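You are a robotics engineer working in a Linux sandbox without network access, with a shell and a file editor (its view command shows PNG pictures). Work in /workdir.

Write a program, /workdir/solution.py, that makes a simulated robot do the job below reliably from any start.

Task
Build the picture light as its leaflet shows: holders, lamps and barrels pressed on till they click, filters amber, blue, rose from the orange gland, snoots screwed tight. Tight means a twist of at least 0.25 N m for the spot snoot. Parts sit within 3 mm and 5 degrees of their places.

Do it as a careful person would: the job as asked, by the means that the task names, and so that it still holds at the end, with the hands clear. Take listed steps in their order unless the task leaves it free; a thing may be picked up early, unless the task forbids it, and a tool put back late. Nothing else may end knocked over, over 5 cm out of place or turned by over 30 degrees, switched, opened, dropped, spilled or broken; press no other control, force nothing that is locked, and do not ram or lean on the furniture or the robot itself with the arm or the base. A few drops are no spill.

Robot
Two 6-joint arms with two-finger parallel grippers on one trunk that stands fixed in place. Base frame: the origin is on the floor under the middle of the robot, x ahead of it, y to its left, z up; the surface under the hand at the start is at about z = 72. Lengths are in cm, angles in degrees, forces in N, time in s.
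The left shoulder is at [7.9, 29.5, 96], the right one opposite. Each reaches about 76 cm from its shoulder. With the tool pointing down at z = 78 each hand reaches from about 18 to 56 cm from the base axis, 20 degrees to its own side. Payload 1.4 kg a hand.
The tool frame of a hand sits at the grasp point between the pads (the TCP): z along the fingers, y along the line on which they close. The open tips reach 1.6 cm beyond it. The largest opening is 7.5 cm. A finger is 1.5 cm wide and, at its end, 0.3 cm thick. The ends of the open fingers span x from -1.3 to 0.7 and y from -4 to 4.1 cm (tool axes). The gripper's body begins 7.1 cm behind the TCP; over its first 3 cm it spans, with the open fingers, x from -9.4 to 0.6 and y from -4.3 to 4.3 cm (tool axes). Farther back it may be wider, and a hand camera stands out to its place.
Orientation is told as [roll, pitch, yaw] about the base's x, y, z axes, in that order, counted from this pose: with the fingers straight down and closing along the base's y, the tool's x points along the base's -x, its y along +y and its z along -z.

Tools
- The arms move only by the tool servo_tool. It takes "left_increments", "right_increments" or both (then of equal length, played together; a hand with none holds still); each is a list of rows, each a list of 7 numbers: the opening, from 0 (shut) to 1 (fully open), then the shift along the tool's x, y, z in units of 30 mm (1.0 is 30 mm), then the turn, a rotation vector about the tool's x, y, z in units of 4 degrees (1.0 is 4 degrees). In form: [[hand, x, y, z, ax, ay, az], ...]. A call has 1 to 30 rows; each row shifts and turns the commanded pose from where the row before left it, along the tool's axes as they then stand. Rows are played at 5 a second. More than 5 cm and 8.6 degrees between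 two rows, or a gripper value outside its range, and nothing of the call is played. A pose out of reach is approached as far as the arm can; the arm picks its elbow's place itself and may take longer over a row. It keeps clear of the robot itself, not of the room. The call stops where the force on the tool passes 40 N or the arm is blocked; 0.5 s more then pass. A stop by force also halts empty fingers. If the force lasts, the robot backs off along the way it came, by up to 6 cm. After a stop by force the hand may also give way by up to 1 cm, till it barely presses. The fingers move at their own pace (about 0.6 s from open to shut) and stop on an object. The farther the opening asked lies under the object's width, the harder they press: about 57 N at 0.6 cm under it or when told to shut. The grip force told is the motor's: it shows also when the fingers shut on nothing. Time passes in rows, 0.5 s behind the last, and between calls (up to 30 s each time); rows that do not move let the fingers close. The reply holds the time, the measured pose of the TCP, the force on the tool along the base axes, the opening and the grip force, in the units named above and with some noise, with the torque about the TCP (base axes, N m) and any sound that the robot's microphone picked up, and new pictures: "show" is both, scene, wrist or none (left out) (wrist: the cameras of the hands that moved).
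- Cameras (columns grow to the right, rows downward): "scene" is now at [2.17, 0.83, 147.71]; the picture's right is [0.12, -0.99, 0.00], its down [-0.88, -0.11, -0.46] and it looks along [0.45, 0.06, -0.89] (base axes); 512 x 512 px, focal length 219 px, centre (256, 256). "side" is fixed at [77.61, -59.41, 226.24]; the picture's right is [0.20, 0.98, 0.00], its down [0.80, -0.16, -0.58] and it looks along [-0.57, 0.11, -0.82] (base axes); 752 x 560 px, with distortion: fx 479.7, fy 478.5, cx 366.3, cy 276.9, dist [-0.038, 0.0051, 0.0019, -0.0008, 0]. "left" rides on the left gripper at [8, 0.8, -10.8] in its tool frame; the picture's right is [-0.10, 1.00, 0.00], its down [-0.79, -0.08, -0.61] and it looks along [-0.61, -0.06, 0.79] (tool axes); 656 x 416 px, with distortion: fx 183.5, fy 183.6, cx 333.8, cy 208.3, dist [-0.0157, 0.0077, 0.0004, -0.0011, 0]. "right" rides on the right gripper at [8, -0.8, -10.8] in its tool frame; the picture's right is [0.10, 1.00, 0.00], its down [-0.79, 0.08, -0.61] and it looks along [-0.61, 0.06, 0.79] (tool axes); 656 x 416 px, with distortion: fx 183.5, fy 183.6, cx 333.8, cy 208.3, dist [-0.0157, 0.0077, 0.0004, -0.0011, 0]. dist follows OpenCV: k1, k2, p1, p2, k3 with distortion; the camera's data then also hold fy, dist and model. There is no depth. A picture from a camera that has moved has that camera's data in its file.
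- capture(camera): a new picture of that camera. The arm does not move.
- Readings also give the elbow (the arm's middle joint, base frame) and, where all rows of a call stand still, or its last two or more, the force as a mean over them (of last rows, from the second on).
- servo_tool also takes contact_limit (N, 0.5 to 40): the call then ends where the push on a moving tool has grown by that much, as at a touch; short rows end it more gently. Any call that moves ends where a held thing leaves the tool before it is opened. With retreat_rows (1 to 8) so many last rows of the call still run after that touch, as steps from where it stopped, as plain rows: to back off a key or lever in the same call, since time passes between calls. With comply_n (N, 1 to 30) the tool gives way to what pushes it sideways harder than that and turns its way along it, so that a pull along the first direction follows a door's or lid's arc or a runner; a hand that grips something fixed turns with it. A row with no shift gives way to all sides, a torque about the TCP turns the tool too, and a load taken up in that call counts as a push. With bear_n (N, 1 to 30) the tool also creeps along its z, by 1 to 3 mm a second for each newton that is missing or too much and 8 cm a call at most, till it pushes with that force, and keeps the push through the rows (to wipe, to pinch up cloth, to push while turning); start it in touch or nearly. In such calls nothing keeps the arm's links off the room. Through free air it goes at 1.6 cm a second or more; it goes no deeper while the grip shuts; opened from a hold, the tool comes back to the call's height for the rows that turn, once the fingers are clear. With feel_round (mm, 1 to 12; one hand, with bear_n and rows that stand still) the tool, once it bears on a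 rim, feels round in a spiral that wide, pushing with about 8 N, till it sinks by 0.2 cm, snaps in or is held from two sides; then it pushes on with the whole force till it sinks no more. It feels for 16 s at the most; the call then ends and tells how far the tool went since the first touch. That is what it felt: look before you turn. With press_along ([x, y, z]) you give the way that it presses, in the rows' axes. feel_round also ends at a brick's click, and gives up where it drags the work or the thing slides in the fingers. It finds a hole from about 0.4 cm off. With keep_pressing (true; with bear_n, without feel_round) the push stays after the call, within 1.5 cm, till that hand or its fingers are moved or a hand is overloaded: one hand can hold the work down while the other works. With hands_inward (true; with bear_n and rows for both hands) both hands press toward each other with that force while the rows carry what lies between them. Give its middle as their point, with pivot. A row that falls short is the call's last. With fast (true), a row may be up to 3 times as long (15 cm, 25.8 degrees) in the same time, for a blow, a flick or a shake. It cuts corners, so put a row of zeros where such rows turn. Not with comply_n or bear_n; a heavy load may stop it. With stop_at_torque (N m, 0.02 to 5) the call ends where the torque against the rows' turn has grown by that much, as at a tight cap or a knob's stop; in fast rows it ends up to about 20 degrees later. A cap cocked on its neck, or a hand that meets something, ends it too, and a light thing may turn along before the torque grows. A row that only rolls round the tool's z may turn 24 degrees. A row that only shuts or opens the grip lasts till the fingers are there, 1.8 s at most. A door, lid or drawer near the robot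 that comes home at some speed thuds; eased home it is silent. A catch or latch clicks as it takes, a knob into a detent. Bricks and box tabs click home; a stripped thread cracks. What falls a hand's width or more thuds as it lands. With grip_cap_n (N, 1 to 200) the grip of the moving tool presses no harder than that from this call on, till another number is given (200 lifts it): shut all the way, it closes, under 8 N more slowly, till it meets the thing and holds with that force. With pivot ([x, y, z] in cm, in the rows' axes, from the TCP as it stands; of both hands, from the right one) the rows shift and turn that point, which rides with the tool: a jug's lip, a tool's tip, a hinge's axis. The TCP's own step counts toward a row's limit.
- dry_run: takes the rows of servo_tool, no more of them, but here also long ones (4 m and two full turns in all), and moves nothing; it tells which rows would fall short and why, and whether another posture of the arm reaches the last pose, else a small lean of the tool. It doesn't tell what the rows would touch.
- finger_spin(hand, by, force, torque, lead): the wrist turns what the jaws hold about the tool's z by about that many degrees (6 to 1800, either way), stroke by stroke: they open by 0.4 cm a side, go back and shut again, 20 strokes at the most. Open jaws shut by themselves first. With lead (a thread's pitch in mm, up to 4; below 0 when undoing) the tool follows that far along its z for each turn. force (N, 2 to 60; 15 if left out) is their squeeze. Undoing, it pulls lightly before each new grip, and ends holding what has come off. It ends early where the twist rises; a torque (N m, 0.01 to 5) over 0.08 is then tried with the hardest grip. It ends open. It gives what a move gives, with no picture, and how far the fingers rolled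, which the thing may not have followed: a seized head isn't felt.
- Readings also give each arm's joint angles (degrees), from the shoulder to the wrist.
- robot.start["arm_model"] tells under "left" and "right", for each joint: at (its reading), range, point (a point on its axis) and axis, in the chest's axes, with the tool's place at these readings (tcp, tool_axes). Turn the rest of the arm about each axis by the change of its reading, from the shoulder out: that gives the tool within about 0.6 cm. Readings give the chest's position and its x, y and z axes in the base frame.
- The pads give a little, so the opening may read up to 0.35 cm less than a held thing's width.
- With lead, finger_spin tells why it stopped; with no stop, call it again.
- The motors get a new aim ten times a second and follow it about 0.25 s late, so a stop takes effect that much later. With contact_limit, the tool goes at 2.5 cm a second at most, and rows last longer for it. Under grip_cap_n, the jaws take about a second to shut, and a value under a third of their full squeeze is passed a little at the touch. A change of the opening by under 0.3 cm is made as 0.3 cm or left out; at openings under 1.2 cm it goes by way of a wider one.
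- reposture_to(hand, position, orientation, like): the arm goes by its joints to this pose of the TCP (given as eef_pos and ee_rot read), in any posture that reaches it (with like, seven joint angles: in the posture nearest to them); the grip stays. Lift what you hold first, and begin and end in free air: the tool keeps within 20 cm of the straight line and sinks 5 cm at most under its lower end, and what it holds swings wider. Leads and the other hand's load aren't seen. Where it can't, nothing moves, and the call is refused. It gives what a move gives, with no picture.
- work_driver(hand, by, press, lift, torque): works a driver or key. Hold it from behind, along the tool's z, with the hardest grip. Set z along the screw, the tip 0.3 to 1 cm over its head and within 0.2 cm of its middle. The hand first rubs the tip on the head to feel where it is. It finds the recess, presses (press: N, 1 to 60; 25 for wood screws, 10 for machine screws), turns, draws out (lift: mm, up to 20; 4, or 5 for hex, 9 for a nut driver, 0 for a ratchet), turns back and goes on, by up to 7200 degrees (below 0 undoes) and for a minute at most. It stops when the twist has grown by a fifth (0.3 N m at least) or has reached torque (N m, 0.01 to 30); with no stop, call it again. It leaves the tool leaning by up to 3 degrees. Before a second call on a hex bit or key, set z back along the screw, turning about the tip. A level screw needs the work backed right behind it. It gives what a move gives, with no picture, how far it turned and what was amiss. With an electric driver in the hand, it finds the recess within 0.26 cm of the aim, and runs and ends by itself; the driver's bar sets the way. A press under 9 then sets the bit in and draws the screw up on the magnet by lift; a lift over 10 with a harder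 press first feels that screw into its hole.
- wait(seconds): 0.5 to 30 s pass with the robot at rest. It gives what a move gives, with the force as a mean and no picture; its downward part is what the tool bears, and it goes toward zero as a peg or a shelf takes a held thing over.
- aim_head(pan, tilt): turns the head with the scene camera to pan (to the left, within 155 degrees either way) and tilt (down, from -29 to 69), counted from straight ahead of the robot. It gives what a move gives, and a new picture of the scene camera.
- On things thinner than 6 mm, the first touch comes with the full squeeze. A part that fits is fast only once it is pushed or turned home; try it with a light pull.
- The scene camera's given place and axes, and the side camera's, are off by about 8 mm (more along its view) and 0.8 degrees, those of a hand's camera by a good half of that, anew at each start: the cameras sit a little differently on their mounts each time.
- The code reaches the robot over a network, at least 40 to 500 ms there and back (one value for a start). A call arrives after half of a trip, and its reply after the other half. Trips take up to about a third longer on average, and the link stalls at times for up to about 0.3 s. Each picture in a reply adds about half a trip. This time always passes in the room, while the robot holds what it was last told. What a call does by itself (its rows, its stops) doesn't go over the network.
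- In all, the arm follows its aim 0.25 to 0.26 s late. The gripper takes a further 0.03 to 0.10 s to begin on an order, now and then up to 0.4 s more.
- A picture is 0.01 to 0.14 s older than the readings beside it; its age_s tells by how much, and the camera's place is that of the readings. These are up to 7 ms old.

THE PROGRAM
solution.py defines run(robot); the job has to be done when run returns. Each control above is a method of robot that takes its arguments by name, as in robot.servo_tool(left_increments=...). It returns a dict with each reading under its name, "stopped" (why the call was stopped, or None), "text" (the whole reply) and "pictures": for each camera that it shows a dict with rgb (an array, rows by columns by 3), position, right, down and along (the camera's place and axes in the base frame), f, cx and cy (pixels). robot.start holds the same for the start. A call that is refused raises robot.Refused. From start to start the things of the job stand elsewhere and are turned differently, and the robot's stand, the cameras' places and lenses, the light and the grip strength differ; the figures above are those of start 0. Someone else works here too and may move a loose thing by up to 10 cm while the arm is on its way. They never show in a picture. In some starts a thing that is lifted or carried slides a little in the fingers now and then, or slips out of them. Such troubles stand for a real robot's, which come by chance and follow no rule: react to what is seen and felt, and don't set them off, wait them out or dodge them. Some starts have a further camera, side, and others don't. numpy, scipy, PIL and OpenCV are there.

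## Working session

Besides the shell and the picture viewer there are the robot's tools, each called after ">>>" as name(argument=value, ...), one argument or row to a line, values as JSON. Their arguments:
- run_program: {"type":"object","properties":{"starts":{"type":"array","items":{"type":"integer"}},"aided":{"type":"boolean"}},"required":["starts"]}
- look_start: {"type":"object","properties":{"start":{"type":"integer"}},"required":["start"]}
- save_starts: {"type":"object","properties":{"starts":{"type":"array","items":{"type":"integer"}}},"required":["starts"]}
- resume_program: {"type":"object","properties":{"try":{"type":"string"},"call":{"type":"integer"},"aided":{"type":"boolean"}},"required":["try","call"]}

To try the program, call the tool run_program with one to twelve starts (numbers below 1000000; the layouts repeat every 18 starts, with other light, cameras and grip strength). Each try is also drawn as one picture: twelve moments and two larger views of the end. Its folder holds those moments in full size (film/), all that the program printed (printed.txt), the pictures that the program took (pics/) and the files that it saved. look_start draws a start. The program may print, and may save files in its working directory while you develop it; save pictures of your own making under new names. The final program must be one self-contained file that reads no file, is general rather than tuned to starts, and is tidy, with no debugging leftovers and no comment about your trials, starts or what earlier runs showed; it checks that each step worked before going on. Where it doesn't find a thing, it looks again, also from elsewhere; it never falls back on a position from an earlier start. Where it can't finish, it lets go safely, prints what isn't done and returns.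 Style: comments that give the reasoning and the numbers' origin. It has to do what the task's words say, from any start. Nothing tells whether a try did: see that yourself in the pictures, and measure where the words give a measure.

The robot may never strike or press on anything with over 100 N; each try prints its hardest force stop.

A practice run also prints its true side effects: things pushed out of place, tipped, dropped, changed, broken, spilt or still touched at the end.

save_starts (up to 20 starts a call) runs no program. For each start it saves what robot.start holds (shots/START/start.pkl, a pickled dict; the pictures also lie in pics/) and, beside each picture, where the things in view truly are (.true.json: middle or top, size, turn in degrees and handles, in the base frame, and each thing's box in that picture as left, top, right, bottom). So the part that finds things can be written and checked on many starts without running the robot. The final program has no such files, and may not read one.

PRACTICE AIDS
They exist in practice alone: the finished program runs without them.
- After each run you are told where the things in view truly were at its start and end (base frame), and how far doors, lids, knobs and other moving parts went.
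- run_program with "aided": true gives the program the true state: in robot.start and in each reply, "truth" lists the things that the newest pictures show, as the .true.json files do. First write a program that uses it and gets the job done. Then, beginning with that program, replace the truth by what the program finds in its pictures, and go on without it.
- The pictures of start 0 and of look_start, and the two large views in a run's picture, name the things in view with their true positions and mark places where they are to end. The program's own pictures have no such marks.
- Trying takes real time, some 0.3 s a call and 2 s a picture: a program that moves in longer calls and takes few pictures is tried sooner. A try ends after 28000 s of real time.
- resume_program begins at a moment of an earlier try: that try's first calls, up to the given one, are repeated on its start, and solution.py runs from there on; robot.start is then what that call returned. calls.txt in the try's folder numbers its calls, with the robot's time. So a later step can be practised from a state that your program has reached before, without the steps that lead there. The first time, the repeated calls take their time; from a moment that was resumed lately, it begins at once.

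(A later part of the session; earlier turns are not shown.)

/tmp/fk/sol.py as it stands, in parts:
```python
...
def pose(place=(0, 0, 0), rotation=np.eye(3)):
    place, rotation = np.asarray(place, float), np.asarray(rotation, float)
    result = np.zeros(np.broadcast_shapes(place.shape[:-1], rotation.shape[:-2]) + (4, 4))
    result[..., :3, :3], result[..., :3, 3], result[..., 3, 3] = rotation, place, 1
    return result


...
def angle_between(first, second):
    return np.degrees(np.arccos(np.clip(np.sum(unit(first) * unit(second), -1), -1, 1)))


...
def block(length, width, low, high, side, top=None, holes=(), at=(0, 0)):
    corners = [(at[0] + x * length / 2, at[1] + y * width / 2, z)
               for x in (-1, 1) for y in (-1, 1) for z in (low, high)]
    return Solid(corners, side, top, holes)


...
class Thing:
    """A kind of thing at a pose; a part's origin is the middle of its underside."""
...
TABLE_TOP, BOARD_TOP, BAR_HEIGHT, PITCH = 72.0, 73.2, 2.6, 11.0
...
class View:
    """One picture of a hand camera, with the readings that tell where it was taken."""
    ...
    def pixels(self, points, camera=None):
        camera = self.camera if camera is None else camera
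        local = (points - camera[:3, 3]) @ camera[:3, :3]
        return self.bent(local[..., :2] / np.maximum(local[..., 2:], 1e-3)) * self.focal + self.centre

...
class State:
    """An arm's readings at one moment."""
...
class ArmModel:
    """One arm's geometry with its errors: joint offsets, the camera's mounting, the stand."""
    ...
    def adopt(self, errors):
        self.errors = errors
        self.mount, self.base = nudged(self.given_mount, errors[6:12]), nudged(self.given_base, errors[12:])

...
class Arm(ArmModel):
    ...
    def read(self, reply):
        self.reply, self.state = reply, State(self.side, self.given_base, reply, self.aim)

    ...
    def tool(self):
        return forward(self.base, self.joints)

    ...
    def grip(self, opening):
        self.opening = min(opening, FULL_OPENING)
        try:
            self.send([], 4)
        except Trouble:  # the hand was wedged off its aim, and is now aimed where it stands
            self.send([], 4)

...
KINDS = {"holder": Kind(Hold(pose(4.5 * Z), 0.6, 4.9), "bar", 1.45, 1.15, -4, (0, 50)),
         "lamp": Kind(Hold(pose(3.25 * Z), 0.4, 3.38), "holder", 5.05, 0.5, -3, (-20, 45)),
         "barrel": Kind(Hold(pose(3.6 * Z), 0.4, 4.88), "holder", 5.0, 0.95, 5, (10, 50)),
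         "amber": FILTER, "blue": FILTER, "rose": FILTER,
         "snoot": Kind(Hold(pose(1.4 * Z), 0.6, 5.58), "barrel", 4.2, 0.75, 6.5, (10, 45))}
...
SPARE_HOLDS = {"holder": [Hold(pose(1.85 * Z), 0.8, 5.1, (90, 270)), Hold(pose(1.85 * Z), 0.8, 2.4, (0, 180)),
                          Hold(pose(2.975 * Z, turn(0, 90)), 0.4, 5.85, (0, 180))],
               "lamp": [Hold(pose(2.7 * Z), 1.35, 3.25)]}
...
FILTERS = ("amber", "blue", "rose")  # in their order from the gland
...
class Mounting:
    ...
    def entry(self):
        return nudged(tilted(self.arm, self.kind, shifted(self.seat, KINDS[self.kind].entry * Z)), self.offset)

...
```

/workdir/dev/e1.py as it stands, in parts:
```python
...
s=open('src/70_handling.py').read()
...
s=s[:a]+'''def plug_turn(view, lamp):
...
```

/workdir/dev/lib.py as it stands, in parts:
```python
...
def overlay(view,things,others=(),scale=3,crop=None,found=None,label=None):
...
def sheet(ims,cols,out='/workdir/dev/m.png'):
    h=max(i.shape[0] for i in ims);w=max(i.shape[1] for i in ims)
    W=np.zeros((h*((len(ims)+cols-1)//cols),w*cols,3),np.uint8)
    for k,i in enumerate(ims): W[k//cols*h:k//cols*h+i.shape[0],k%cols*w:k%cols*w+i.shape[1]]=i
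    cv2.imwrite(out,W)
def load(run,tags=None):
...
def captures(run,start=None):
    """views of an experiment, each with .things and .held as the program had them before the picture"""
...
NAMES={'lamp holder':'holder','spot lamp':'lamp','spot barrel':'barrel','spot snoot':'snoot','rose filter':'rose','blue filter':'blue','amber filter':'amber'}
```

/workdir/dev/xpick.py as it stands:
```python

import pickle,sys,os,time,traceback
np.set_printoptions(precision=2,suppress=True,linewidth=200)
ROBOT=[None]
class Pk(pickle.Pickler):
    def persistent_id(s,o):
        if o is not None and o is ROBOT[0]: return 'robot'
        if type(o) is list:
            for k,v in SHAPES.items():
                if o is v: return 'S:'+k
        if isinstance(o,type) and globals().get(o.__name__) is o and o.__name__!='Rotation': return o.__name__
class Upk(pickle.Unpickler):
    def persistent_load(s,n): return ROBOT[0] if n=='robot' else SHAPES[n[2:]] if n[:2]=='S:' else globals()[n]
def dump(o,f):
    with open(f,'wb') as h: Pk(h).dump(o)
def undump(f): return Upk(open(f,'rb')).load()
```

```bash
cd /workdir; awk -F'[][ ]' '$2>=346 && $2<=475' runs/044_start91/out.txt | grep -E "held|peck|stop|plug|round|TROUBLE" | cut -c1-230 | head -50; echo ...;  awk -F'[][ ]' '$2>=1279 && $2<=1306' runs/044_start91/out.txt | cut -c1-230; sed -n 1,60p dev/lib.py
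```

```text
[346 671s]   | servo_tool stopped in row 5 (left hand): the arm was blocked; the commanded pose is now the measured one
[349 676s]   | servo_tool stopped in row 10 (left hand): the arm was blocked; the commanded pose is now the measured one
[353 680s] held lamp [0.67 0.58 0.25 0.28 0.54 0.65 0.52 0.46 0.28 0.52 0.44 0.46] lean 27.9 moved [-0.09 -0.06 -0.17]
[358 690s] peck 6 aim [-1.6  -0.8   0.78] reached [-1.87 -0.97  1.44] chance 0.18 holder[46.2, 8.5, 77.6] y-84 t0 t lamp[46.2, 9.0, 82.3] y-79 t16
[365 704s] peck 7 aim [ 0.   -0.8   0.76] reached [ 0.36 -1.36  1.72] chance 0.15 holder[46.2, 8.5, 77.6] y-84 t0 t lamp[46.5, 8.8, 82.3] y-85 t16
[374 720s] peck 8 aim [-1.2  -1.2   0.91] reached [-2.84 -0.31  1.36] chance 0.08 holder[46.2, 8.5, 77.6] y-84 t0 t lamp[46.1, 9.1, 82.3] y-81 t16
[376 722s] held lamp [0.7  0.7  0.53 0.37 0.57 0.66 0.37 0.33 0.44 0.4  0.56 0.56] lean 27.9 moved [0.1  0.06 0.2 ]
[379 729s] peck 9 aim [-0.8  -0.8   0.86] reached [-2.07 -1.02 -0.55] chance 0.19 holder[46.2, 8.5, 77.6] y-84 t0 t lamp[46.2, 8.9, 82.3] y-81 t15
[385 740s]   | servo_tool stopped in row 5 (left hand): the arm was blocked; the commanded pose is now the measured one
[388 745s]   | servo_tool stopped in row 10 (left hand): the arm was blocked; the commanded pose is now the measured one
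[396 758s] peck 10 aim [ 0.   -0.8   0.73] reached [-3.16  1.47 -4.69] chance 0.17 holder[46.2, 8.5, 77.6] y-84 t0 t lamp[46.4, 9.1, 82.2] y-84 t33
[402 769s]   | servo_tool stopped in row 5 (left hand): the arm was blocked; the commanded pose is now the measured one
[405 774s]   | servo_tool stopped in row 10 (left hand): the arm was blocked; the commanded pose is now the measured one
[412 785s] peck 11 aim [ 0.   -0.8   0.75] reached [-1.87 -1.23 -3.46] chance 0.63 holder[46.3, 8.5, 77.6] y-84 t0 t lamp[46.5, 9.1, 82.3] y-74 t36
[418 796s]   | servo_tool stopped in row 4 (left hand): the arm was blocked; the commanded pose is now the measured one
[421 800s]   | servo_tool stopped in row 9 (left hand): the arm was blocked; the commanded pose is now the measured one
[424 804s] TROUBLE the lamp does not find its socket 
[425 809s] stop? 9.3 7.5 [36.89 22.21 73.85] 68
[430 823s] plug 0.05 138.1 [37.63  0.15 90.6 ] 16.0
[433 829s] plug 0.08 165.0 [37.63  0.15 90.6 ] 25.0
[436 835s] plug 0.01 130.8 [37.63  0.15 90.6 ] 31.0
[436 835s] TROUBLE the lamp's plug does not show clearly 
[436 835s] stop? 9.3 25.5 [36.89 22.21 73.85] 68
[443 855s] held lamp [0.4  0.31 0.28 0.24 0.46 0.27 0.21 0.   0.48 0.29 0.22 0.07] lean 2.1 moved [-2.05  0.01  0.72]
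[443 855s] round [0.74 0.92]
[444 862s]   | servo_tool stopped in row 22 (left hand): the force on the tool changed by as much as was asked; the commanded pose now lies on the row's line, as far along as the tool got
[446 864s] TROUBLE stopped in row 22 (left hand): the force on the tool changed by as much as was asked; the commanded pose now lies on the row's line, as far along as the tool got 
[447 868s] stop? inf 25.7 [31.18 16.51 73.85] 68
[453 882s] plug 0.36 8.3 [37.82  0.2  90.23] 17.0
[459 896s] held lamp [0.66 0.59 0.57 0.42 0.7  0.77] lean -12.6 moved [-1.05  0.06 -0.24]
[463 905s] held lamp [0.92 0.87] lean -12.7 moved [ 0.   -0.01 -0.02]
[466 911s] peck 0 aim [ 0.  0. -0.] reached [-2.76  0.09 -4.88] chance 0.27 holder[45.2, 19.5, 77.6] y96 t0
[473 923s]   | servo_tool stopped in row 4 (left hand): the arm was blocked; the commanded pose is now the measured one
...
[1279 2290s] TROUBLE the lamp does not find its socket 
[1280 2294s] stop? inf 295.1 [31.18 16.51 73.85] 68
[1285 2306s] plug 0.2 176.8 [37.87  0.21 90.65] 16.0
[1292 2321s] held lamp [0.94 0.9 ] lean -12.0 moved [ 0.01  0.   -0.01]
[1292 2321s] bar 1.0
[1292 2321s] stack 0.98 [ 0.74 -0.1   0.11] [0.01 0.08 0.  ]
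[1292 2321s] hover 0.97 sunk -0.03520666142662776 in-area mm2 75.84 [0. 0. 0.]
[1294 2324s] held lamp [0.96 0.91] lean -12.0 moved [ 0.01 -0.    0.01]
[1294 2324s] bar 1.0
[1294 2324s] stack 0.92 [ 1.04  0.32 -0.08] [-0.01  0.09  0.  ]
[1295 2327s] peck 0 aim [0. 0. 0.] reached [-0.66  1.01 -2.91] chance 1.0 holder[46.3, 8.5, 77.6] y-84 t0
[1296 2329s] straight [-0.17 -0.12  0.  ] [-0.1   0.21  0.12] [-5.07  2.66  6.1 ]
[1298 2334s] FETCH lamp [47.07  9.3  81.95] tilt 0 slot 2 left cost 0.9 lean 25.0 width 3.38
[1302 2343s] round [0.95 0.91]
[1302 2343s] seen 1 0.28 [ 1.1  -0.07 -0.  ] [ 0.01 -0.    0.  ]
[1303 2349s] reach [-0.33  0.18 -0.18] step [-0.02  1.93  0.   -0.9   0.01  0.02] lag [ 0.4   1.21  0.82 -1.23 -0.2  -0.54] lean [ 0.64  0.64 -0.1 ]
[1304 2353s] reach [-0.25  0.01 -0.16] step [-0.01  1.37  0.   -0.66  0.01  0.01] lag [ 0.41  1.16 -0.13 -1.06 -0.59  0.46] lean [0.11 0.39 0.08]
[1305 2355s] width 0.0
[1305 2355s] TROUBLE the fingers did not close on the lamp as planned 
import glob,os,sys,pickle
_d='/workdir/dev/src'
for _f in sorted(glob.glob(_d+'/*.py')): exec(compile(open(_f).read(),_f,'exec'))
exec(open('/workdir/dev/xpick.py').read())
note=lambda *a:None
def overlay(view,things,others=(),scale=3,crop=None,found=None,label=None):
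    im=cv2.resize(view.rgb[...,::-1],None,fx=scale,fy=scale,interpolation=cv2.INTER_CUBIC)
    def dot(p,c):
        for x,y in (p+.5)*scale-.5: cv2.circle(im,(int(round(x*4)),int(round(y*4))),3,c,-1,cv2.LINE_8,2)
    for t in things:
        oth=[o for o in list(things)+list(others) if o is not t]
        if t.kind=='hand':
            for s in t.solids:
                for a,b in s.edge_ends: dot(np.clip(view.pixels(apply(t.frame,np.linspace(a,b,25))),-9,999),(255,255,0))
            continue
        p,n,c=Edges.expected(view,t,oth,3.0)
        dot(view.pixels(apply(t.frame,p)),(0,255,0))
    for e in found or []: dot(e.targets,(0,0,255))
    if crop is not None:
        x0,y0,x1,y1=[int(c) for c in crop];P=300*scale
        im=cv2.copyMakeBorder(im,P,P,P,P,0)[P+y0*scale:P+y1*scale,P+x0*scale:P+x1*scale].copy()
    cv2.putText(im,str(getattr(view,'i','')) if label is None else label,(3,12),0,.45,(0,255,255))
    return im
def sheet(ims,cols,out='/workdir/dev/m.png'):
    h=max(i.shape[0] for i in ims);w=max(i.shape[1] for i in ims)
    W=np.zeros((h*((len(ims)+cols-1)//cols),w*cols,3),np.uint8)
    for k,i in enumerate(ims): W[k//cols*h:k//cols*h+i.shape[0],k%cols*w:k%cols*w+i.shape[1]]=i
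    cv2.imwrite(out,W)
def load(run,tags=None):
    log=pickle.load(open(run+'/log.pkl','rb'))
    arms={s:ArmModel(s,log[0]['rep']) for s in('left','right')};V=[];last=None
    for i,e in enumerate(log):
        if 'left_eef_pos' in e['rep']: last=e
        if (tags is None or e.get('tag') in tags):
            for side,c in e['rep'].get('pictures',{}).items():
                if side in arms:
                    v=View(arms[side],c,State(side,arms[side].given_base,last['rep'],last['aim'].get(side)));v.i=i;v.last=last;v.entry=e;V.append(v)
    return log,arms,V
def loadcal(run,tags=('cal','survey')):
    log,arms,V=load(run,tags);C=Calibration([arms['left'],arms['right']]);f=run+'/cal2.pkl'
    if not os.path.exists(f):
        x=pickle.load(open(run+'/cal.pkl','rb'))
        if len(x)==30:
            W=load(run,('cal','survey'))[2]
            for v in W: v.arm=arms[v.arm.side]
            C.begin([v for v in W if v.entry['tag']=='cal']);[v.place() for v in W];print(C.refine(W,(7,5,4,3,2,2,1.5),[C.bar,C.board]));x=C.numbers
        pickle.dump(x,open(f,'wb'))
    C.numbers=pickle.load(open(f,'rb'));C.cameras([],C.numbers);C.bar.frame,C.board.frame=flat_pose(C.numbers[36:39]),flat_pose(C.numbers[39:])
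    for v in V:v.place()
    return log,C,V
def captures(run,start=None):
    """views of an experiment, each with .things and .held as the program had them before the picture"""
    run='/workdir/runs/'+run;log=pickle.load(open(run+'/log.pkl','rb'));st=pickle.load(open('/workdir/runs/'+start+'/log.pkl','rb'))[0]['rep'] if start else log[0]['rep'];V=[];last=None
    for i,e in enumerate(log):
        if 'left_eef_pos' in e['rep']: last=e
        if 'state' in e:
            side=e['kw']['camera'];S=e['state'];a=ArmModel(side,st);a.adopt(S['errors'][side]);a.base=S['base'][side]
            v=View(a,e['rep']['pictures'][side],State(side,a.given_base,last['rep'],last['aim'].get(side)));v.i=i;v.entry=e;v.things=[Thing(k,f) for k,f in S["things"] if k in SHAPES];v.held=a.held=None
            if side in S['held']: k,g=S['held'][side];v.held=a.held=Thing(k,v.tool@g);v.held.grip=g
            v.built=v.things[2:2+S['nbuilt']];V.append(v)
```

```bash
cd /workdir; sed -n 60,80p dev/lib.py; cat > /tmp/v.py <<'EOF'
import sys
exec(open('/workdir/dev/lib.py').read())
run=sys.argv[1];ids=list(map(int,sys.argv[2].split(',')));r=int(sys.argv[3]) if len(sys.argv)>3 else 55
V={v.i:v for v in captures(run)};ims=[]
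ks=sorted(V)
for i in ids:
    v=V[i];nx=[V[k] for k in ks if k>i and V[k].arm.side==v.arm.side and V[k].held][:1]
    if v.held and nx: v.held.frame=v.tool@nx[0].held.grip
    c=v.pixels(v.held.middle if v.held else v.tool[:3,3])
    ims.append(overlay(v,[v.held] if v.held else [],scale=4,crop=(c[0]-r,c[1]-r*.8,c[0]+r,c[1]+r*.8)))
sheet(ims,3)
EOF
cp /tmp/v.py dev/heldv.py; OMP_NUM_THREADS=1 python3 dev/heldv.py 044_start91 275,286,292,313,353,376,443,459,463 45
```

```text
            v.built=v.things[2:2+S['nbuilt']];V.append(v)
    return V
def around(v,p,r=45): c=v.pixels(np.array([p]))[0];return (c[0]-r,c[1]-r,c[0]+r,c[1]+r)
NAMES={'lamp holder':'holder','spot lamp':'lamp','spot barrel':'barrel','spot snoot':'snoot','rose filter':'rose','blue filter':'blue','amber filter':'amber'}
```

View /workdir/dev/m.png

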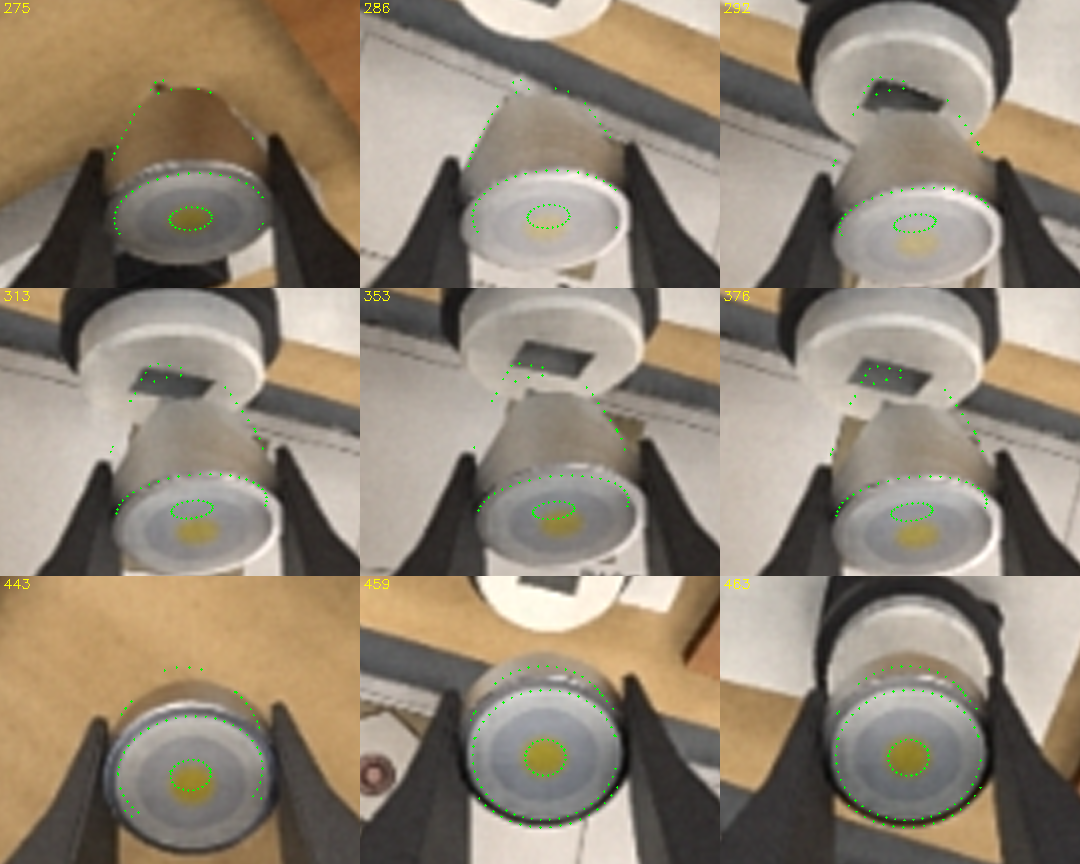

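```bash
cd /workdir; cat dev/src/25_shapes.py dev/src/30_view.py dev/src/32_fit.py
```

```text
# All sizes were measured by fitting these models to close pictures of the parts.
TABLE_TOP, BOARD_TOP, BAR_HEIGHT, PITCH = 72.0, 73.2, 2.6, 11.0


def rack(x, width, slot_length, slot_width):
    slots = [block(slot_length, slot_width, 0.05, 2, HOLE, at=(x, y - 0.38)) for y in (-9.42, 0, 9.42)]
    return block(width, 25.8, 0, 1.12, RACK, holes=slots, at=(x, -0.38))


def filter_shape(colour):
    return [cylinder(4.0, 0, 0.6, colour), cylinder(4.7, 0.6, 1.4, colour)]


SHAPES = {
    "board": [block(79.7, 31.75, -1.2, 0, WOOD), rack(34.5, 6.0, 4.15, 1.78), rack(-25.97, 3.92, 1.76, 1.13)],
    "desk": [block(91, 39.5, -2, -1.19, TABLE, at=(1, -1.75)), block(14, 48, -2, -1.2, MAT, at=(50.5, 2.5))],
    "feeder": [block(12, 11.8, -1.2, 6.2, MAT), block(6, 9, 6.2, 6.3, WHITE, at=(0, -3.85))],
    "stamp": [block(4.4, 5.6, -1.2, 1.2, WOOD)], "pastels": [block(4.8, 8.5, -1.2, 1, MAT, WHITE)],
    "leaflet": [Solid([(x, y + back, z) for x in (-21.25, 21.25) for y, z in ((0, -1.1), (16, 25.3)) for back in (0, 0.1)], WHITE)],
    "gland": [block(1.6, 1.3, 0.65, 1.95, GLAND, at=(-17.3, 0))],
    "bar": [block(33, 6.8, 0, BAR_HEIGHT, GREY, WHITE,
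                  [block(4.08, 1.69, 1.4, 3, HOLE, at=(x, 0)) for x in (-PITCH, 0, PITCH)])],
    "holder": [block(4.0, 1.5, 0, 1.2, BLACK), block(5.2, 2.5, 1.2, 2.5, BLACK), cylinder(1.4, 2.5, 4, METAL),
               cylinder(5, 4, 5, BLACK), cylinder(4.05, 5, 5.95, WHITE, holes=[block(1.72, 1.0, 5, 7, HOLE)])],
    "lamp": [block(1.58, 1.0, 0.4, 1.0, WHITE), cylinder(2.2, 0.99, 1, DULL),
             drum([(2.2, 1), (3.15, 2.2), (3.45, 3.2), (3.45, 3.49)], METAL),
             cylinder(3.05, 3.2, 3.5, WHITE), cylinder(0.85, 3.2, 3.51, LED),
             *(block(0.12, 0.12, 0, 0.4, METAL, at=(x, 0)) for x in (-0.265, 0.265))],
    "barrel": [cylinder(5, 0, 4.95, WHITE, holes=[cylinder(4.25, -1, 6, HOLE)])],
    "amber": filter_shape(AMBER), "blue": filter_shape(BLUE), "rose": filter_shape(ROSE),
    "snoot": [drum([(5.73, 0), (5.73, 2), (4.7, 2.4)], BLACK,
                   holes=[cylinder(4.1, -1, 5, BLACK), cylinder(5.2, -1, 1.8, BLACK)]),
              cylinder(4.7, 2.4, 3.6, BLACK, holes=[cylinder(4.1, -1, 5, BLACK)])]}
# From afar the lamp's bright rim is too thin to tell from its face, and inside the tubes it is too dark to see the floor.
FAR_SHAPES = {
    **SHAPES,
    "lamp": [SHAPES["lamp"][0], SHAPES["lamp"][4], drum([(2.2, 1), (3.15, 2.2), (3.45, 3.2), (3.45, 3.5)], METAL, WHITE)],
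    "barrel": [cylinder(5, 0, 4.95, WHITE, holes=[cylinder(4.25, -1, 2.4, HOLE), cylinder(4.25, 2.5, 6, HOLE)])],
    "snoot": [drum([(5.73, 0), (5.73, 2), (4.7, 2.4)], BLACK), cylinder(4.7, 2.4, 3.6, BLACK)]}
# A lamp that lies on its face mirrors the floor all round.
FACE_DOWN = [[SHAPES["lamp"][0], cylinder(2.2, 0.99, 1, GREY), drum([(2.2, 1), (3.15, 2.2), (3.45, 3.2), (3.45, 3.5)], floor)]
             for floor in (TABLE, WOOD)]


def as_seen(kind, frame, shapes=SHAPES):
    face_down = kind == "lamp" and frame[2, 2] < -0.9
    return Thing(kind, frame, FACE_DOWN[int(frame[2, 3] - 3.5 > BOARD_TOP - 0.6)] if face_down else shapes[kind])

# ---------------------------------------------------------------------------
# Pictures, and fitting a model's edges to them
# ---------------------------------------------------------------------------

# Usual colours of the paints, as tones. Only the direction of the change from one to another is
# used, so the light does not matter. Paints that mirror or vary are left out.
COLOURS = np.full((17, 3), np.nan)
for _paint, _colour in {
        HAND: (45, 45, 48), WOOD: (165, 135, 88), RACK: (130, 82, 50), TABLE: (95, 103, 112),
        BLACK: (35, 35, 37), WHITE: (215, 215, 213), GREY: (160, 156, 150), HOLE: (85, 80, 72),
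        LED: (200, 180, 80), GLAND: (190, 70, 25), AMBER: (225, 130, 35), BLUE: (40, 100, 190),
        ROSE: (180, 75, 120), DULL: (110, 110, 110), MAT: (45, 70, 105)}.items():
    COLOURS[_paint] = np.log(np.add(_colour, 15))
TINTS = [AMBER, BLUE, ROSE]


def contrasts():
    """For each pair of paints, the weights of the colours' changes that tell an edge from one to the other."""
    changes = COLOURS - COLOURS[:, None]
    # The filters are of tinted metal: their light varies fourfold, so they go by their hue. That changes
    # less at an edge, but the wood's grain and the shadows hardly disturb it.
    hues = changes - 0.85 * changes.mean(-1, keepdims=True)
    hues = unit(hues) * np.clip(1.2 / (np.linalg.norm(hues, axis=-1, keepdims=True) + 1e-9), 1, 2.5)
    tinted = np.isin(np.arange(len(COLOURS)), TINTS)
    return np.where((tinted | tinted[:, None])[..., None], hues, unit(changes))


CONTRASTS = contrasts()


class View:
    """One picture of a hand camera, with the readings that tell where it was taken."""

    def __init__(self, arm, picture, state):
        self.arm, self.state, self.rgb = arm, state, picture["rgb"]
        self.focal = np.array([picture["f"], picture.get("fy", picture["f"])])
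        self.centre = np.array([picture["cx"], picture["cy"]]) - 0.4  # told from the first pixel's corner
        self.lens = np.array(picture.get("dist", np.zeros(5)), float)
        self.size = np.array(self.rgb.shape[1::-1])
        self.place()

    def place(self, camera=None):
        self.camera = self.arm.true_pose(self.state) @ self.arm.mount if camera is None else camera
        self.tool = self.camera @ inverse(self.arm.mount)
        self.hand = Thing("hand", self.tool, hand_solids(self.state.width))

    @property
    def eye(self):
        return self.camera[:3, 3]

    @property
    def tones(self):
        """The colours' logarithms, in which differences are alike in light and shade."""
        return np.log(cv2.GaussianBlur(self.rgb.astype(np.float32), (0, 0), 1.0) + 15)

    @cached_property
    def slopes(self):
        """How the tones change along the columns and the rows."""
        return np.stack(np.gradient(self.tones, axis=(1, 0)), 2)

    def bent(self, flat):
        k1, k2, p1, p2, k3 = self.lens
        x, y = flat[..., 0], flat[..., 1]
        r2 = np.minimum(x * x + y * y, 6.0)  # the picture's corners are at 4.7
        radial = 1 + r2 * (k1 + r2 * (k2 + r2 * k3))
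        return np.stack([x * radial + 2 * p1 * x * y + p2 * (r2 + 2 * x * x),
                         y * radial + p1 * (r2 + 2 * y * y) + 2 * p2 * x * y], -1)

    def pixels(self, points, camera=None):
        camera = self.camera if camera is None else camera
        local = (points - camera[:3, 3]) @ camera[:3, :3]
        return self.bent(local[..., :2] / np.maximum(local[..., 2:], 1e-3)) * self.focal + self.centre

    def rays(self, pixels):
        wanted = (pixels - self.centre) / self.focal
        flat = wanted.copy()
        for _ in range(5):
            flat += 0.9 * (wanted - self.bent(flat))
        return unit(np.concatenate([flat, np.ones(flat.shape[:-1] + (1,))], -1)) @ self.camera[:3, :3].T

    def inside(self, pixels, border=0):
        return np.all((pixels >= border) & (pixels <= self.size - 1 - border), -1)

    def sample(self, pixels):
        spots = pixels.reshape(len(pixels), -1, 2).astype(np.float32)
        values = cv2.remap(self.rgb.astype(np.float32), spots, None, cv2.INTER_CUBIC,
                           borderMode=cv2.BORDER_REPLICATE)
        return values.reshape(pixels.shape[:-1] + (3,))


class Edges:
    """The model edges of a thing that show in a view, and where the picture has them."""

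    def __init__(self, view, thing, others, reach, spacing=3.0):
        self.view = view
        self.points, self.normals, self.change = self.expected(view, thing, others, spacing)
        self.shown = len(self.points)
        self.targets, self.peaks = np.zeros((0, 2)), np.zeros(0)
        if self.shown:
            self.search(view.pixels(apply(thing.frame, self.points)), reach)

    @staticmethod
    def expected(view, thing, others, spacing):
        own_eye = (view.eye - thing.frame[:3, 3]) @ thing.frame[:3, :3]
        ends = np.concatenate([solid.edges(own_eye) for solid in thing.solids])
        along = ends[:, 1] - ends[:, 0]
        distance = np.linalg.norm(ends.mean(1) - own_eye, axis=1)
        counts = np.linalg.norm(along, axis=1) / distance * view.focal[0] / spacing
        counts = np.clip(np.round(counts), 1, 60).astype(int)
        edge = np.repeat(np.arange(len(ends)), counts)
        share = (np.arange(len(edge)) - np.repeat(np.cumsum(counts) - counts, counts) + 0.5) / counts[edge]
        points = ends[edge, 0] + share[:, None] * along[edge]
        placed = apply(thing.frame, points)
        pixels = view.pixels(placed)
        tangent = view.pixels(apply(thing.frame, points + 0.02 * unit(along[edge]))) - pixels
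        keep = view.inside(pixels, 4)
        points, placed, pixels = points[keep], placed[keep], pixels[keep]
        normals = unit(tangent[keep][:, ::-1] * [1, -1])
        # An edge counts if it is the nearest thing on its ray, with one paint on either
        # side of it for some pixels, so that no neighbouring edge draws it aside.
        steps = np.array([-1.8, -0.3, 0.3, 1.8])
        rays = view.rays((pixels + steps[:, None, None] * normals).reshape(-1, 2))
        things = [thing, view.hand, *(other for other in others if other is not thing)]
        depth, paint, owner = (a.reshape(4, -1) for a in cast(view.eye, rays, things))
        nearest = np.minimum(depth[1], depth[2])
        keep = ((np.abs(nearest - np.linalg.norm(placed - view.eye, axis=1)) < 0.015 * nearest + 0.1)
                & (paint[1] != paint[2]) & (paint[0] == paint[1]) & (paint[2] == paint[3])
                & ~(paint == HAND).any(0) & (owner[1:3] == 0).any(0))
        return points[keep], normals[keep], CONTRASTS[paint[1], paint[2]][keep]

    def search(self, pixels, reach):
        steps = np.arange(-reach - 1, reach + 1.1, 0.5)
        across = steps[:, None, None] * self.normals[:, None, None]
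        sideways = np.array([-1, 0, 1])[:, None] * (self.normals[:, ::-1] * [1, -1])[:, None, None]
        profile = self.view.sample(pixels[:, None, None] + across + sideways).mean(2)
        slope = profile[:, 2:] - profile[:, :-2]
        known = np.isfinite(self.change[:, :1])
        strength = np.where(known, np.sum(slope * np.nan_to_num(self.change)[:, None], -1),
                            np.linalg.norm(slope, axis=-1))
        left, middle, right = strength[:, :-2], strength[:, 1:-1], strength[:, 2:]
        peaks = np.where((middle >= left) & (middle > right), middle, 0)
        best = np.argmax(peaks * np.exp(-0.5 * (steps[2:-2] / reach)**2), 1)
        left, middle, right, peak = (a[np.arange(len(best)), best] for a in (left, middle, right, peaks))
        offset = steps[2:-2][best] + 0.25 * (right - left) / np.maximum(2 * middle - left - right, 1e-6)
        found = peak > 9  # grey levels a pixel; the grain stays under this
        self.points, self.normals, self.peaks = self.points[found], self.normals[found], peak[found]
        self.targets = pixels[found] + offset[found, None] * self.normals

    def misses(self, frame, camera=None):
        """How many pixels the edges of the thing at this pose lie off those found."""
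        return np.sum((self.view.pixels(apply(frame, self.points), camera) - self.targets) * self.normals, -1)


def robust_step(misses, start, spread, scale, prior=None):
    """Improve the numbers in `start` so that misses(numbers), in pixels, gets small.

    Misses over `scale` count less and less. The numbers are drawn to `prior` (else to
    where they begin) within `spread`.
    """
    numbers = np.array(start, float)
    prior = numbers.copy() if prior is None else prior
    now = misses(numbers)
    slopes = np.stack([misses(numbers + step) - now for step in 1e-3 * np.eye(len(numbers))], 1) / 1e-3
    step = np.zeros(len(numbers))
    for _ in range(6):
        # An edge point is good to 0.3 px, but neighbours err together: count it as 1 px.
        weights = 1 / (1 + ((now + slopes @ step) / scale)**2)**2
        weights *= min(1.0, 1.0 / scale)**2
        step = -np.linalg.solve((slopes.T * weights) @ slopes + np.diag(1 / spread**2),
                                (slopes.T * weights) @ now + (numbers - prior) / spread**2)
    return numbers + step



def edge_match(views, thing, others, shifts, apart=False):
    """How well the pictures bear out the thing's edges (up to 1), for each of these shifts of it.

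    With `apart`, each picture counts at the shift that suits it best.
    """
    total, count = np.zeros(len(shifts)), 20  # a few edges alone prove nothing
    for view in views:
        points, normals, change = Edges.expected(view, thing, others, 4)
        points = apply(thing.frame, points)
        anchors = thing.middle[None] if thing.kind in KINDS else points  # a small thing shifts as a whole in the picture
        pixels = np.round(view.pixels(points) + view.pixels(anchors + shifts[:, None]) - view.pixels(anchors)).astype(int)
        columns, rows = np.moveaxis(np.clip(pixels, 0, view.size - 1), -1, 0)
        slopes, known = view.slopes[rows, columns], np.isfinite(change[:, 0])
        strength = np.einsum("spdc,pdc->sp", slopes, np.float32(normals[..., None] * np.nan_to_num(change)[:, None]))
        # A mirror's outline may or may not show, and in any colour; but it must run the right way.
        across, along = (np.linalg.norm(np.einsum("spdc,pd->spc", slopes[:, ~known], np.float32(way[~known])), axis=-1)
                         for way in (normals, normals[:, ::-1] * [1, -1]))
        strength[:, ~known] = across - 0.5 * along
        weights = np.where(known, 1, 0.4)
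        matches = np.tanh(strength / 0.12) @ weights
        total += matches.max() if apart else matches
        count += weights.sum()
    return total / count


def fit_things(views, things, others, spread, reaches, pivot=None):
    """Move the things together onto their edges in the views. Returns the share of edges that fit.

    They shift and turn within the spread (cm and degrees) along the axes of the pivot, which
    unless it is given lies at the first thing's middle and has the base's axes.
    """
    pivot = pose(things[0].middle) if pivot is None else pivot
    places, step = [inverse(pivot) @ thing.frame for thing in things], np.zeros(6)
    for reach in reaches:
        edges = [(Edges(view, thing, [*things, *others], reach, 2), place)
                 for view in views for thing, place in zip(things, places)]

        def misses(numbers):
            moved = pivot @ nudged(pose(), numbers)
            return np.concatenate([own.misses(moved @ place) for own, place in edges])

        step = robust_step(misses, step, np.array(spread), max(reach / 2.5, 0.7), np.zeros(6))
        for thing, place in zip(things, places):
            thing.frame = pivot @ nudged(pose(), step) @ place
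    return np.sum(np.abs(misses(step)) < 1) / max(sum(own.shown for own, _ in edges), 1)


def fit_camera(view, things, others, reaches=(4, 3, 2, 1.5), spread=(0.2, 0.2, 0.2, 0.25, 0.25, 0.25)):
    """Correct the view's camera by the edges of things that are known. Returns their shares that fit."""
    first, step = view.camera, np.zeros(6)
    for reach in reaches:
        edges = [Edges(view, thing, [*things, *others], reach, 4) for thing in things]

        def by_thing(numbers):
            return [own.misses(thing.frame, nudged(first, numbers)) for own, thing in zip(edges, things)]

        step = robust_step(lambda numbers: np.concatenate(by_thing(numbers)), step, np.array(spread),
                           max(reach / 2.5, 0.7), np.zeros(6))
        view.place(nudged(first, step))
    # Where little of a thing is in the picture, nothing speaks against it.
    return np.array([(np.sum(np.abs(misses) < 1) + 10) / (own.shown + 10) for misses, own in zip(by_thing(step), edges)])
```

```bash
cd /workdir; cat > dev/hb.py <<'EOF'
"""collect captures with a held part and its truth"""
import sys
exec(open('/workdir/dev/lib.py').read())
out=[]
for run in sorted(glob.glob('/workdir/runs/04[34]_start*')):
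    run=os.path.basename(run)
    try: V=captures(run)
    except Exception as e: print(run,e);continue
    for n,v in enumerate(V):
        if not v.held: continue
        T=[t for t in v.entry['rep'].get('truth',[]) if NAMES.get(t['name'])==v.held.kind]
        T=[t for t in T if np.linalg.norm(np.array(t['centre'])-v.held.middle)<3]
        t=min(T,key=lambda t:np.linalg.norm(np.array(t['centre'])-v.held.middle)) if T else None
        prev=V[n-1]; fresh=not(prev.held and prev.arm.side==v.arm.side) and not any(w.held and w.arm.side==v.arm.side and w.held.kind==v.held.kind for w in [u for u in V[:n] if u.arm.side==v.arm.side][-1:])
        out.append(dict(run=run,i=v.i,kind=v.held.kind,pic=v.entry['rep']['pictures'][v.arm.side],state=v.state,side=v.arm.side,base=v.arm.base,errors=v.arm.errors,given=(v.arm.given_base,v.arm.given_mount),grip=v.held.grip,things=[(t.kind,t.frame) for t in v.things],truth=t,fresh=fresh))
for k in ('lamp','holder','barrel','snoot','filter'):
    o=[e for e in out if e['kind']==k or (k=='filter' and e['kind'] in FILTERS)]
    for e in o: e['state']=dict(e['state'].__dict__) if not isinstance(e['state'],dict) else e['state']
    pickle.dump(o,open('/tmp/held_%s.pkl'%k,'wb'));print(k,len(o),sum(e['truth'] is not None for e in o))
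EOF
OMP_NUM_THREADS=1 python3 dev/hb.py; grep -h "held lamp" runs/044_start*/out.txt | awk '{print NF}' | sort -n | uniq -c | head; for s in 84 85 86 87 88 89 90 92 93 94 95; do grep -E "held (lamp|holder|barrel|snoot|amber|blue|rose) \[([0-9. ]+ ){3,}" runs/044_start$s/out.txt | awk -v s=$s 'NF>14{print s, $0}' | cut -c1-170; done | head -70
```

```text
lamp 370 370
holder 318 316
barrel 197 196
snoot 219 219
filter 241 241
     52 12
     75 13
     25 14
      2 15
      1 16
      1 18
      4 22
      4 23
      2 24
84 [238 481s] held holder [0.62 0.63 0.61 0.1  0.1  0.55 0.5  0.21 0.33 0.4  0.49 0.21] lean -135.5 moved [ 0.29 -0.03 -0.28]
84 [408 871s] held barrel [0.63 0.65 0.38 0.29 0.27 0.4  0.4  0.15 0.23 0.2  0.41 0.29] lean 15.0 moved [-0.14  0.04 -0.11]
84 [417 886s] held barrel [0.67 0.61 0.56 0.36 0.27 0.39 0.57 0.18 0.28 0.31 0.55 0.43] lean 15.0 moved [ 0.   -0.03 -0.01]
85 [451 862s] held barrel [0.65 0.68 0.59 0.27 0.26 0.37 0.45 0.36 0.22 0.29 0.46 0.32] lean 13.8 moved [-0.15  0.02 -0.11]
86 [215 434s] held lamp [0.68 0.69 0.61 0.36 0.32 0.48 0.53 0.36 0.56 0.62 0.55 0.39] lean 26.2 moved [ 0.11 -0.11  0.05]
86 [218 440s] held lamp [0.68 0.66 0.45 0.27 0.33 0.46 0.54 0.46 0.41 0.49 0.36 0.34] lean 26.2 moved [-0.03 -0.08 -0.05]
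86 [331 671s] held lamp [0.68 0.58 0.52 0.24 0.42 0.6  0.43 0.59 0.46 0.41 0.51 0.54] lean 34.5 moved [0.03 0.03 0.05]
87 [151 288s] held holder [0.62 0.53 0.5  0.6  0.23 0.33 0.4  0.26 0.25 0.55 0.51 0.28] lean 55.1 moved [-0.1  -0.18 -0.1 ]
87 [156 300s] held holder [0.65 0.58 0.2  0.21 0.31 0.24 0.35 0.39 0.25 0.27 0.38 0.42] lean 55.2 moved [ 0.   -0.01  0.01]
87 [171 330s] held holder [0.63 0.58 0.48 0.29 0.37 0.5  0.47 0.31 0.38 0.31 0.42 0.31] lean 5.8 moved [ 0.09  0.01 -0.01]
87 [175 333s] held holder [0.6  0.56 0.5  0.29 0.39 0.47 0.56 0.36 0.25 0.26 0.51 0.38] lean 5.9 moved [0.01 0.   0.02]
87 [178 339s] held holder [0.66 0.65 0.57 0.28 0.24 0.42 0.53 0.28 0.28 0.3  0.43 0.41] lean 6.0 moved [ 0.   -0.01  0.01]
87 [202 382s] held holder [0.6  0.56 0.53 0.28 0.29 0.53 0.48 0.32 0.26 0.35 0.44 0.26] lean 6.2 moved [ 0.01 -0.   -0.02]
87 [224 421s] held holder [0.57 0.61 0.5  0.27 0.45 0.51 0.51 0.29 0.23 0.31 0.45 0.32] lean 9.1 moved [ 0.24 -0.17  0.08]
87 [241 451s] held holder [0.63 0.61 0.52 0.21 0.38 0.46 0.46 0.29 0.25 0.3  0.43 0.25] lean 9.1 moved [-0.01  0.   -0.01]
87 [277 531s] held holder [0.56 0.57 0.48 0.19 0.39 0.49 0.35 0.27 0.35 0.31 0.3  0.31] lean 5.4 moved [-0.06  0.13  0.01]
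87 [281 537s] held holder [0.69 0.6  0.54 0.17 0.29 0.42 0.38 0.32 0.34 0.33 0.39 0.29] lean 5.5 moved [ 0.   -0.01  0.01]
87 [299 568s] held holder [0.68 0.63 0.53 0.26 0.27 0.49 0.45 0.28 0.44 0.35 0.44 0.3 ] lean 5.7 moved [ 0.01 -0.    0.02]
87 [318 602s] held holder [0.69 0.64 0.56 0.41 0.4  0.52 0.45 0.27 0.37 0.35 0.47 0.31] lean 5.7 moved [-0.    0.01 -0.02]
87 [371 718s] held holder [0.68 0.64 0.54 0.28 0.36 0.47 0.54 0.25 0.31 0.38 0.41 0.26] lean 5.5 moved [-0.01 -0.01 -0.01]
87 [375 723s] held holder [0.66 0.61 0.53 0.32 0.31 0.54 0.46 0.32 0.23 0.27 0.43 0.32] lean 5.5 moved [-0.  0. -0.]
88 [356 736s] held barrel [0.63 0.64 0.4  0.16 0.23 0.38 0.42 0.12 0.19 0.26 0.39 0.26] lean 13.4 moved [-0.1  -0.28 -0.08]
90 [386 709s] held barrel [0.52 0.47 0.3  0.05 0.27 0.4  0.35 0.42 0.36 0.48 0.38 0.11] lean -4.2 moved [0.03 0.24 0.01]
90 [456 830s] held amber [0.45 0.39 0.32 0.29 0.1  0.28 0.35 0.06 0.28 0.32 0.2  0.09] lean -14.4 moved [-0.01 -0.11 -0.  ]
90 [460 838s] held amber [0.47 0.41 0.3  0.31 0.   0.65 0.04 0.03 0.1  0.62 0.16 0.  ] lean -26.4 moved [-0.64  0.08  0.56]
92 [394 827s] held lamp [0.67 0.63 0.63 0.24 0.39 0.48 0.58 0.57 0.39 0.45 0.61 0.28] lean 25.5 moved [ 0.19  0.17 -0.09]
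93 [487 1010s] held lamp [0.68 0.62 0.61 0.44 0.34 0.57 0.57 0.33 0.43 0.44 0.46 0.5 ] lean 34.7 moved [ 0.06 -0.06  0.07]
94 [292 630s] held lamp [0.7  0.61 0.45 0.3  0.28 0.34 0.52 0.36 0.29 0.38 0.5  0.47] lean 24.8 moved [ 0.05 -0.03  0.1 ]
94 [350 770s] held lamp [0.67 0.65 0.5  0.4  0.22 0.61 0.73] lean 47.5 moved [ 0.71  0.26 -0.31]
94 [537 1108s] held lamp [0.39 0.42 0.21 0.17 0.89] lean 26.6 moved [-1.1  -0.28 -0.06]
94 [736 1504s] held amber [0.67 0.6  0.5  0.26 0.09 0.97] lean 5.7 moved [-0.47  0.02  0.4 ]
94 [1122 2510s] held snoot [0.66 0.55 0.22 0.23 0.3  0.55 0.2  0.12 0.28 0.54 0.27 0.42] lean 24.9 moved [-0.12 -0.01 -0.31]
95 [352 627s] held barrel [0.67 0.61 0.52 0.23 0.32 0.4  0.53 0.14 0.26 0.37 0.52 0.33] lean 15.2 moved [ 0.   -0.02 -0.01]
95 [766 1546s] held snoot [0.69 0.65 0.5  0.54 0.15 0.44 0.81] lean 57.3 moved [ 0.35  0.07 -0.15]
95 [782 1576s] held snoot [0.51 0.51 0.57 0.59 0.12 0.46 0.94] lean 58.5 moved [ 0.38  0.05 -0.21]
```

```bash
cd /workdir; cat > dev/hl.py <<'EOF'
exec(open('/workdir/dev/lib.py').read())
def mk(e):
    a=ArmModel.__new__(ArmModel);a.side=e['side'];a.given_base,a.given_mount=e['given'];a.adopt(e['errors']);a.base=e['base']
    st=State.__new__(State);st.__dict__.update(e['state']);v=View(a,e['pic'],st);v.i='%s/%d'%(e['run'][-2:],e['i'])
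    h=a.held=Thing(e['kind'],v.tool@e['grip']);h.grip=e['grip'].copy();h.hold=min([KINDS[e['kind']].hold,*SPARE_HOLDS.get(e['kind'],[])],key=lambda o:np.linalg.norm((h.grip@o.frame)[:3,3]-[-.3,0,o.depth])+abs(o.width-st.width))
    class B: 
        things=[Thing(k,f) for k,f in e['things']]+[Thing("table", pose(), [block(90, 200, 64, TABLE_TOP, TABLE, at=(50, 0))])]
        @classmethod
        def scene(c,*but): return c.things
    return B,v,h
def show(v,h,r=42,scale=3,label=None):
    c=v.pixels(h.middle);return overlay(v,[h],scale=scale,crop=(c[0]-r,c[1]-r*.8,c[0]+r,c[1]+r*.8),label=label)
EOF
cat > /tmp/a.py <<'EOF'
exec(open('/workdir/dev/hl.py').read())
E=pickle.load(open('/tmp/held_lamp.pkl','rb'));ims=[]
want=['86/215','86/331','92/394','93/487','94/292','94/350','91/286','91/292']
for e in E:
    if '%s/%d'%(e['run'][-2:],e['i']) in want and e['run'][:3]=='044':
        B,v,h=mk(e);ims.append(show(v,h,36,4,label=v.i+' prior t%.0f true t%s'%(angle_between(h.frame[:3,2],Z),e['truth']['tilt'])))
sheet(ims,4)
EOF
OMP_NUM_THREADS=1 python3 /tmp/a.py
```

```text
(no output)
```

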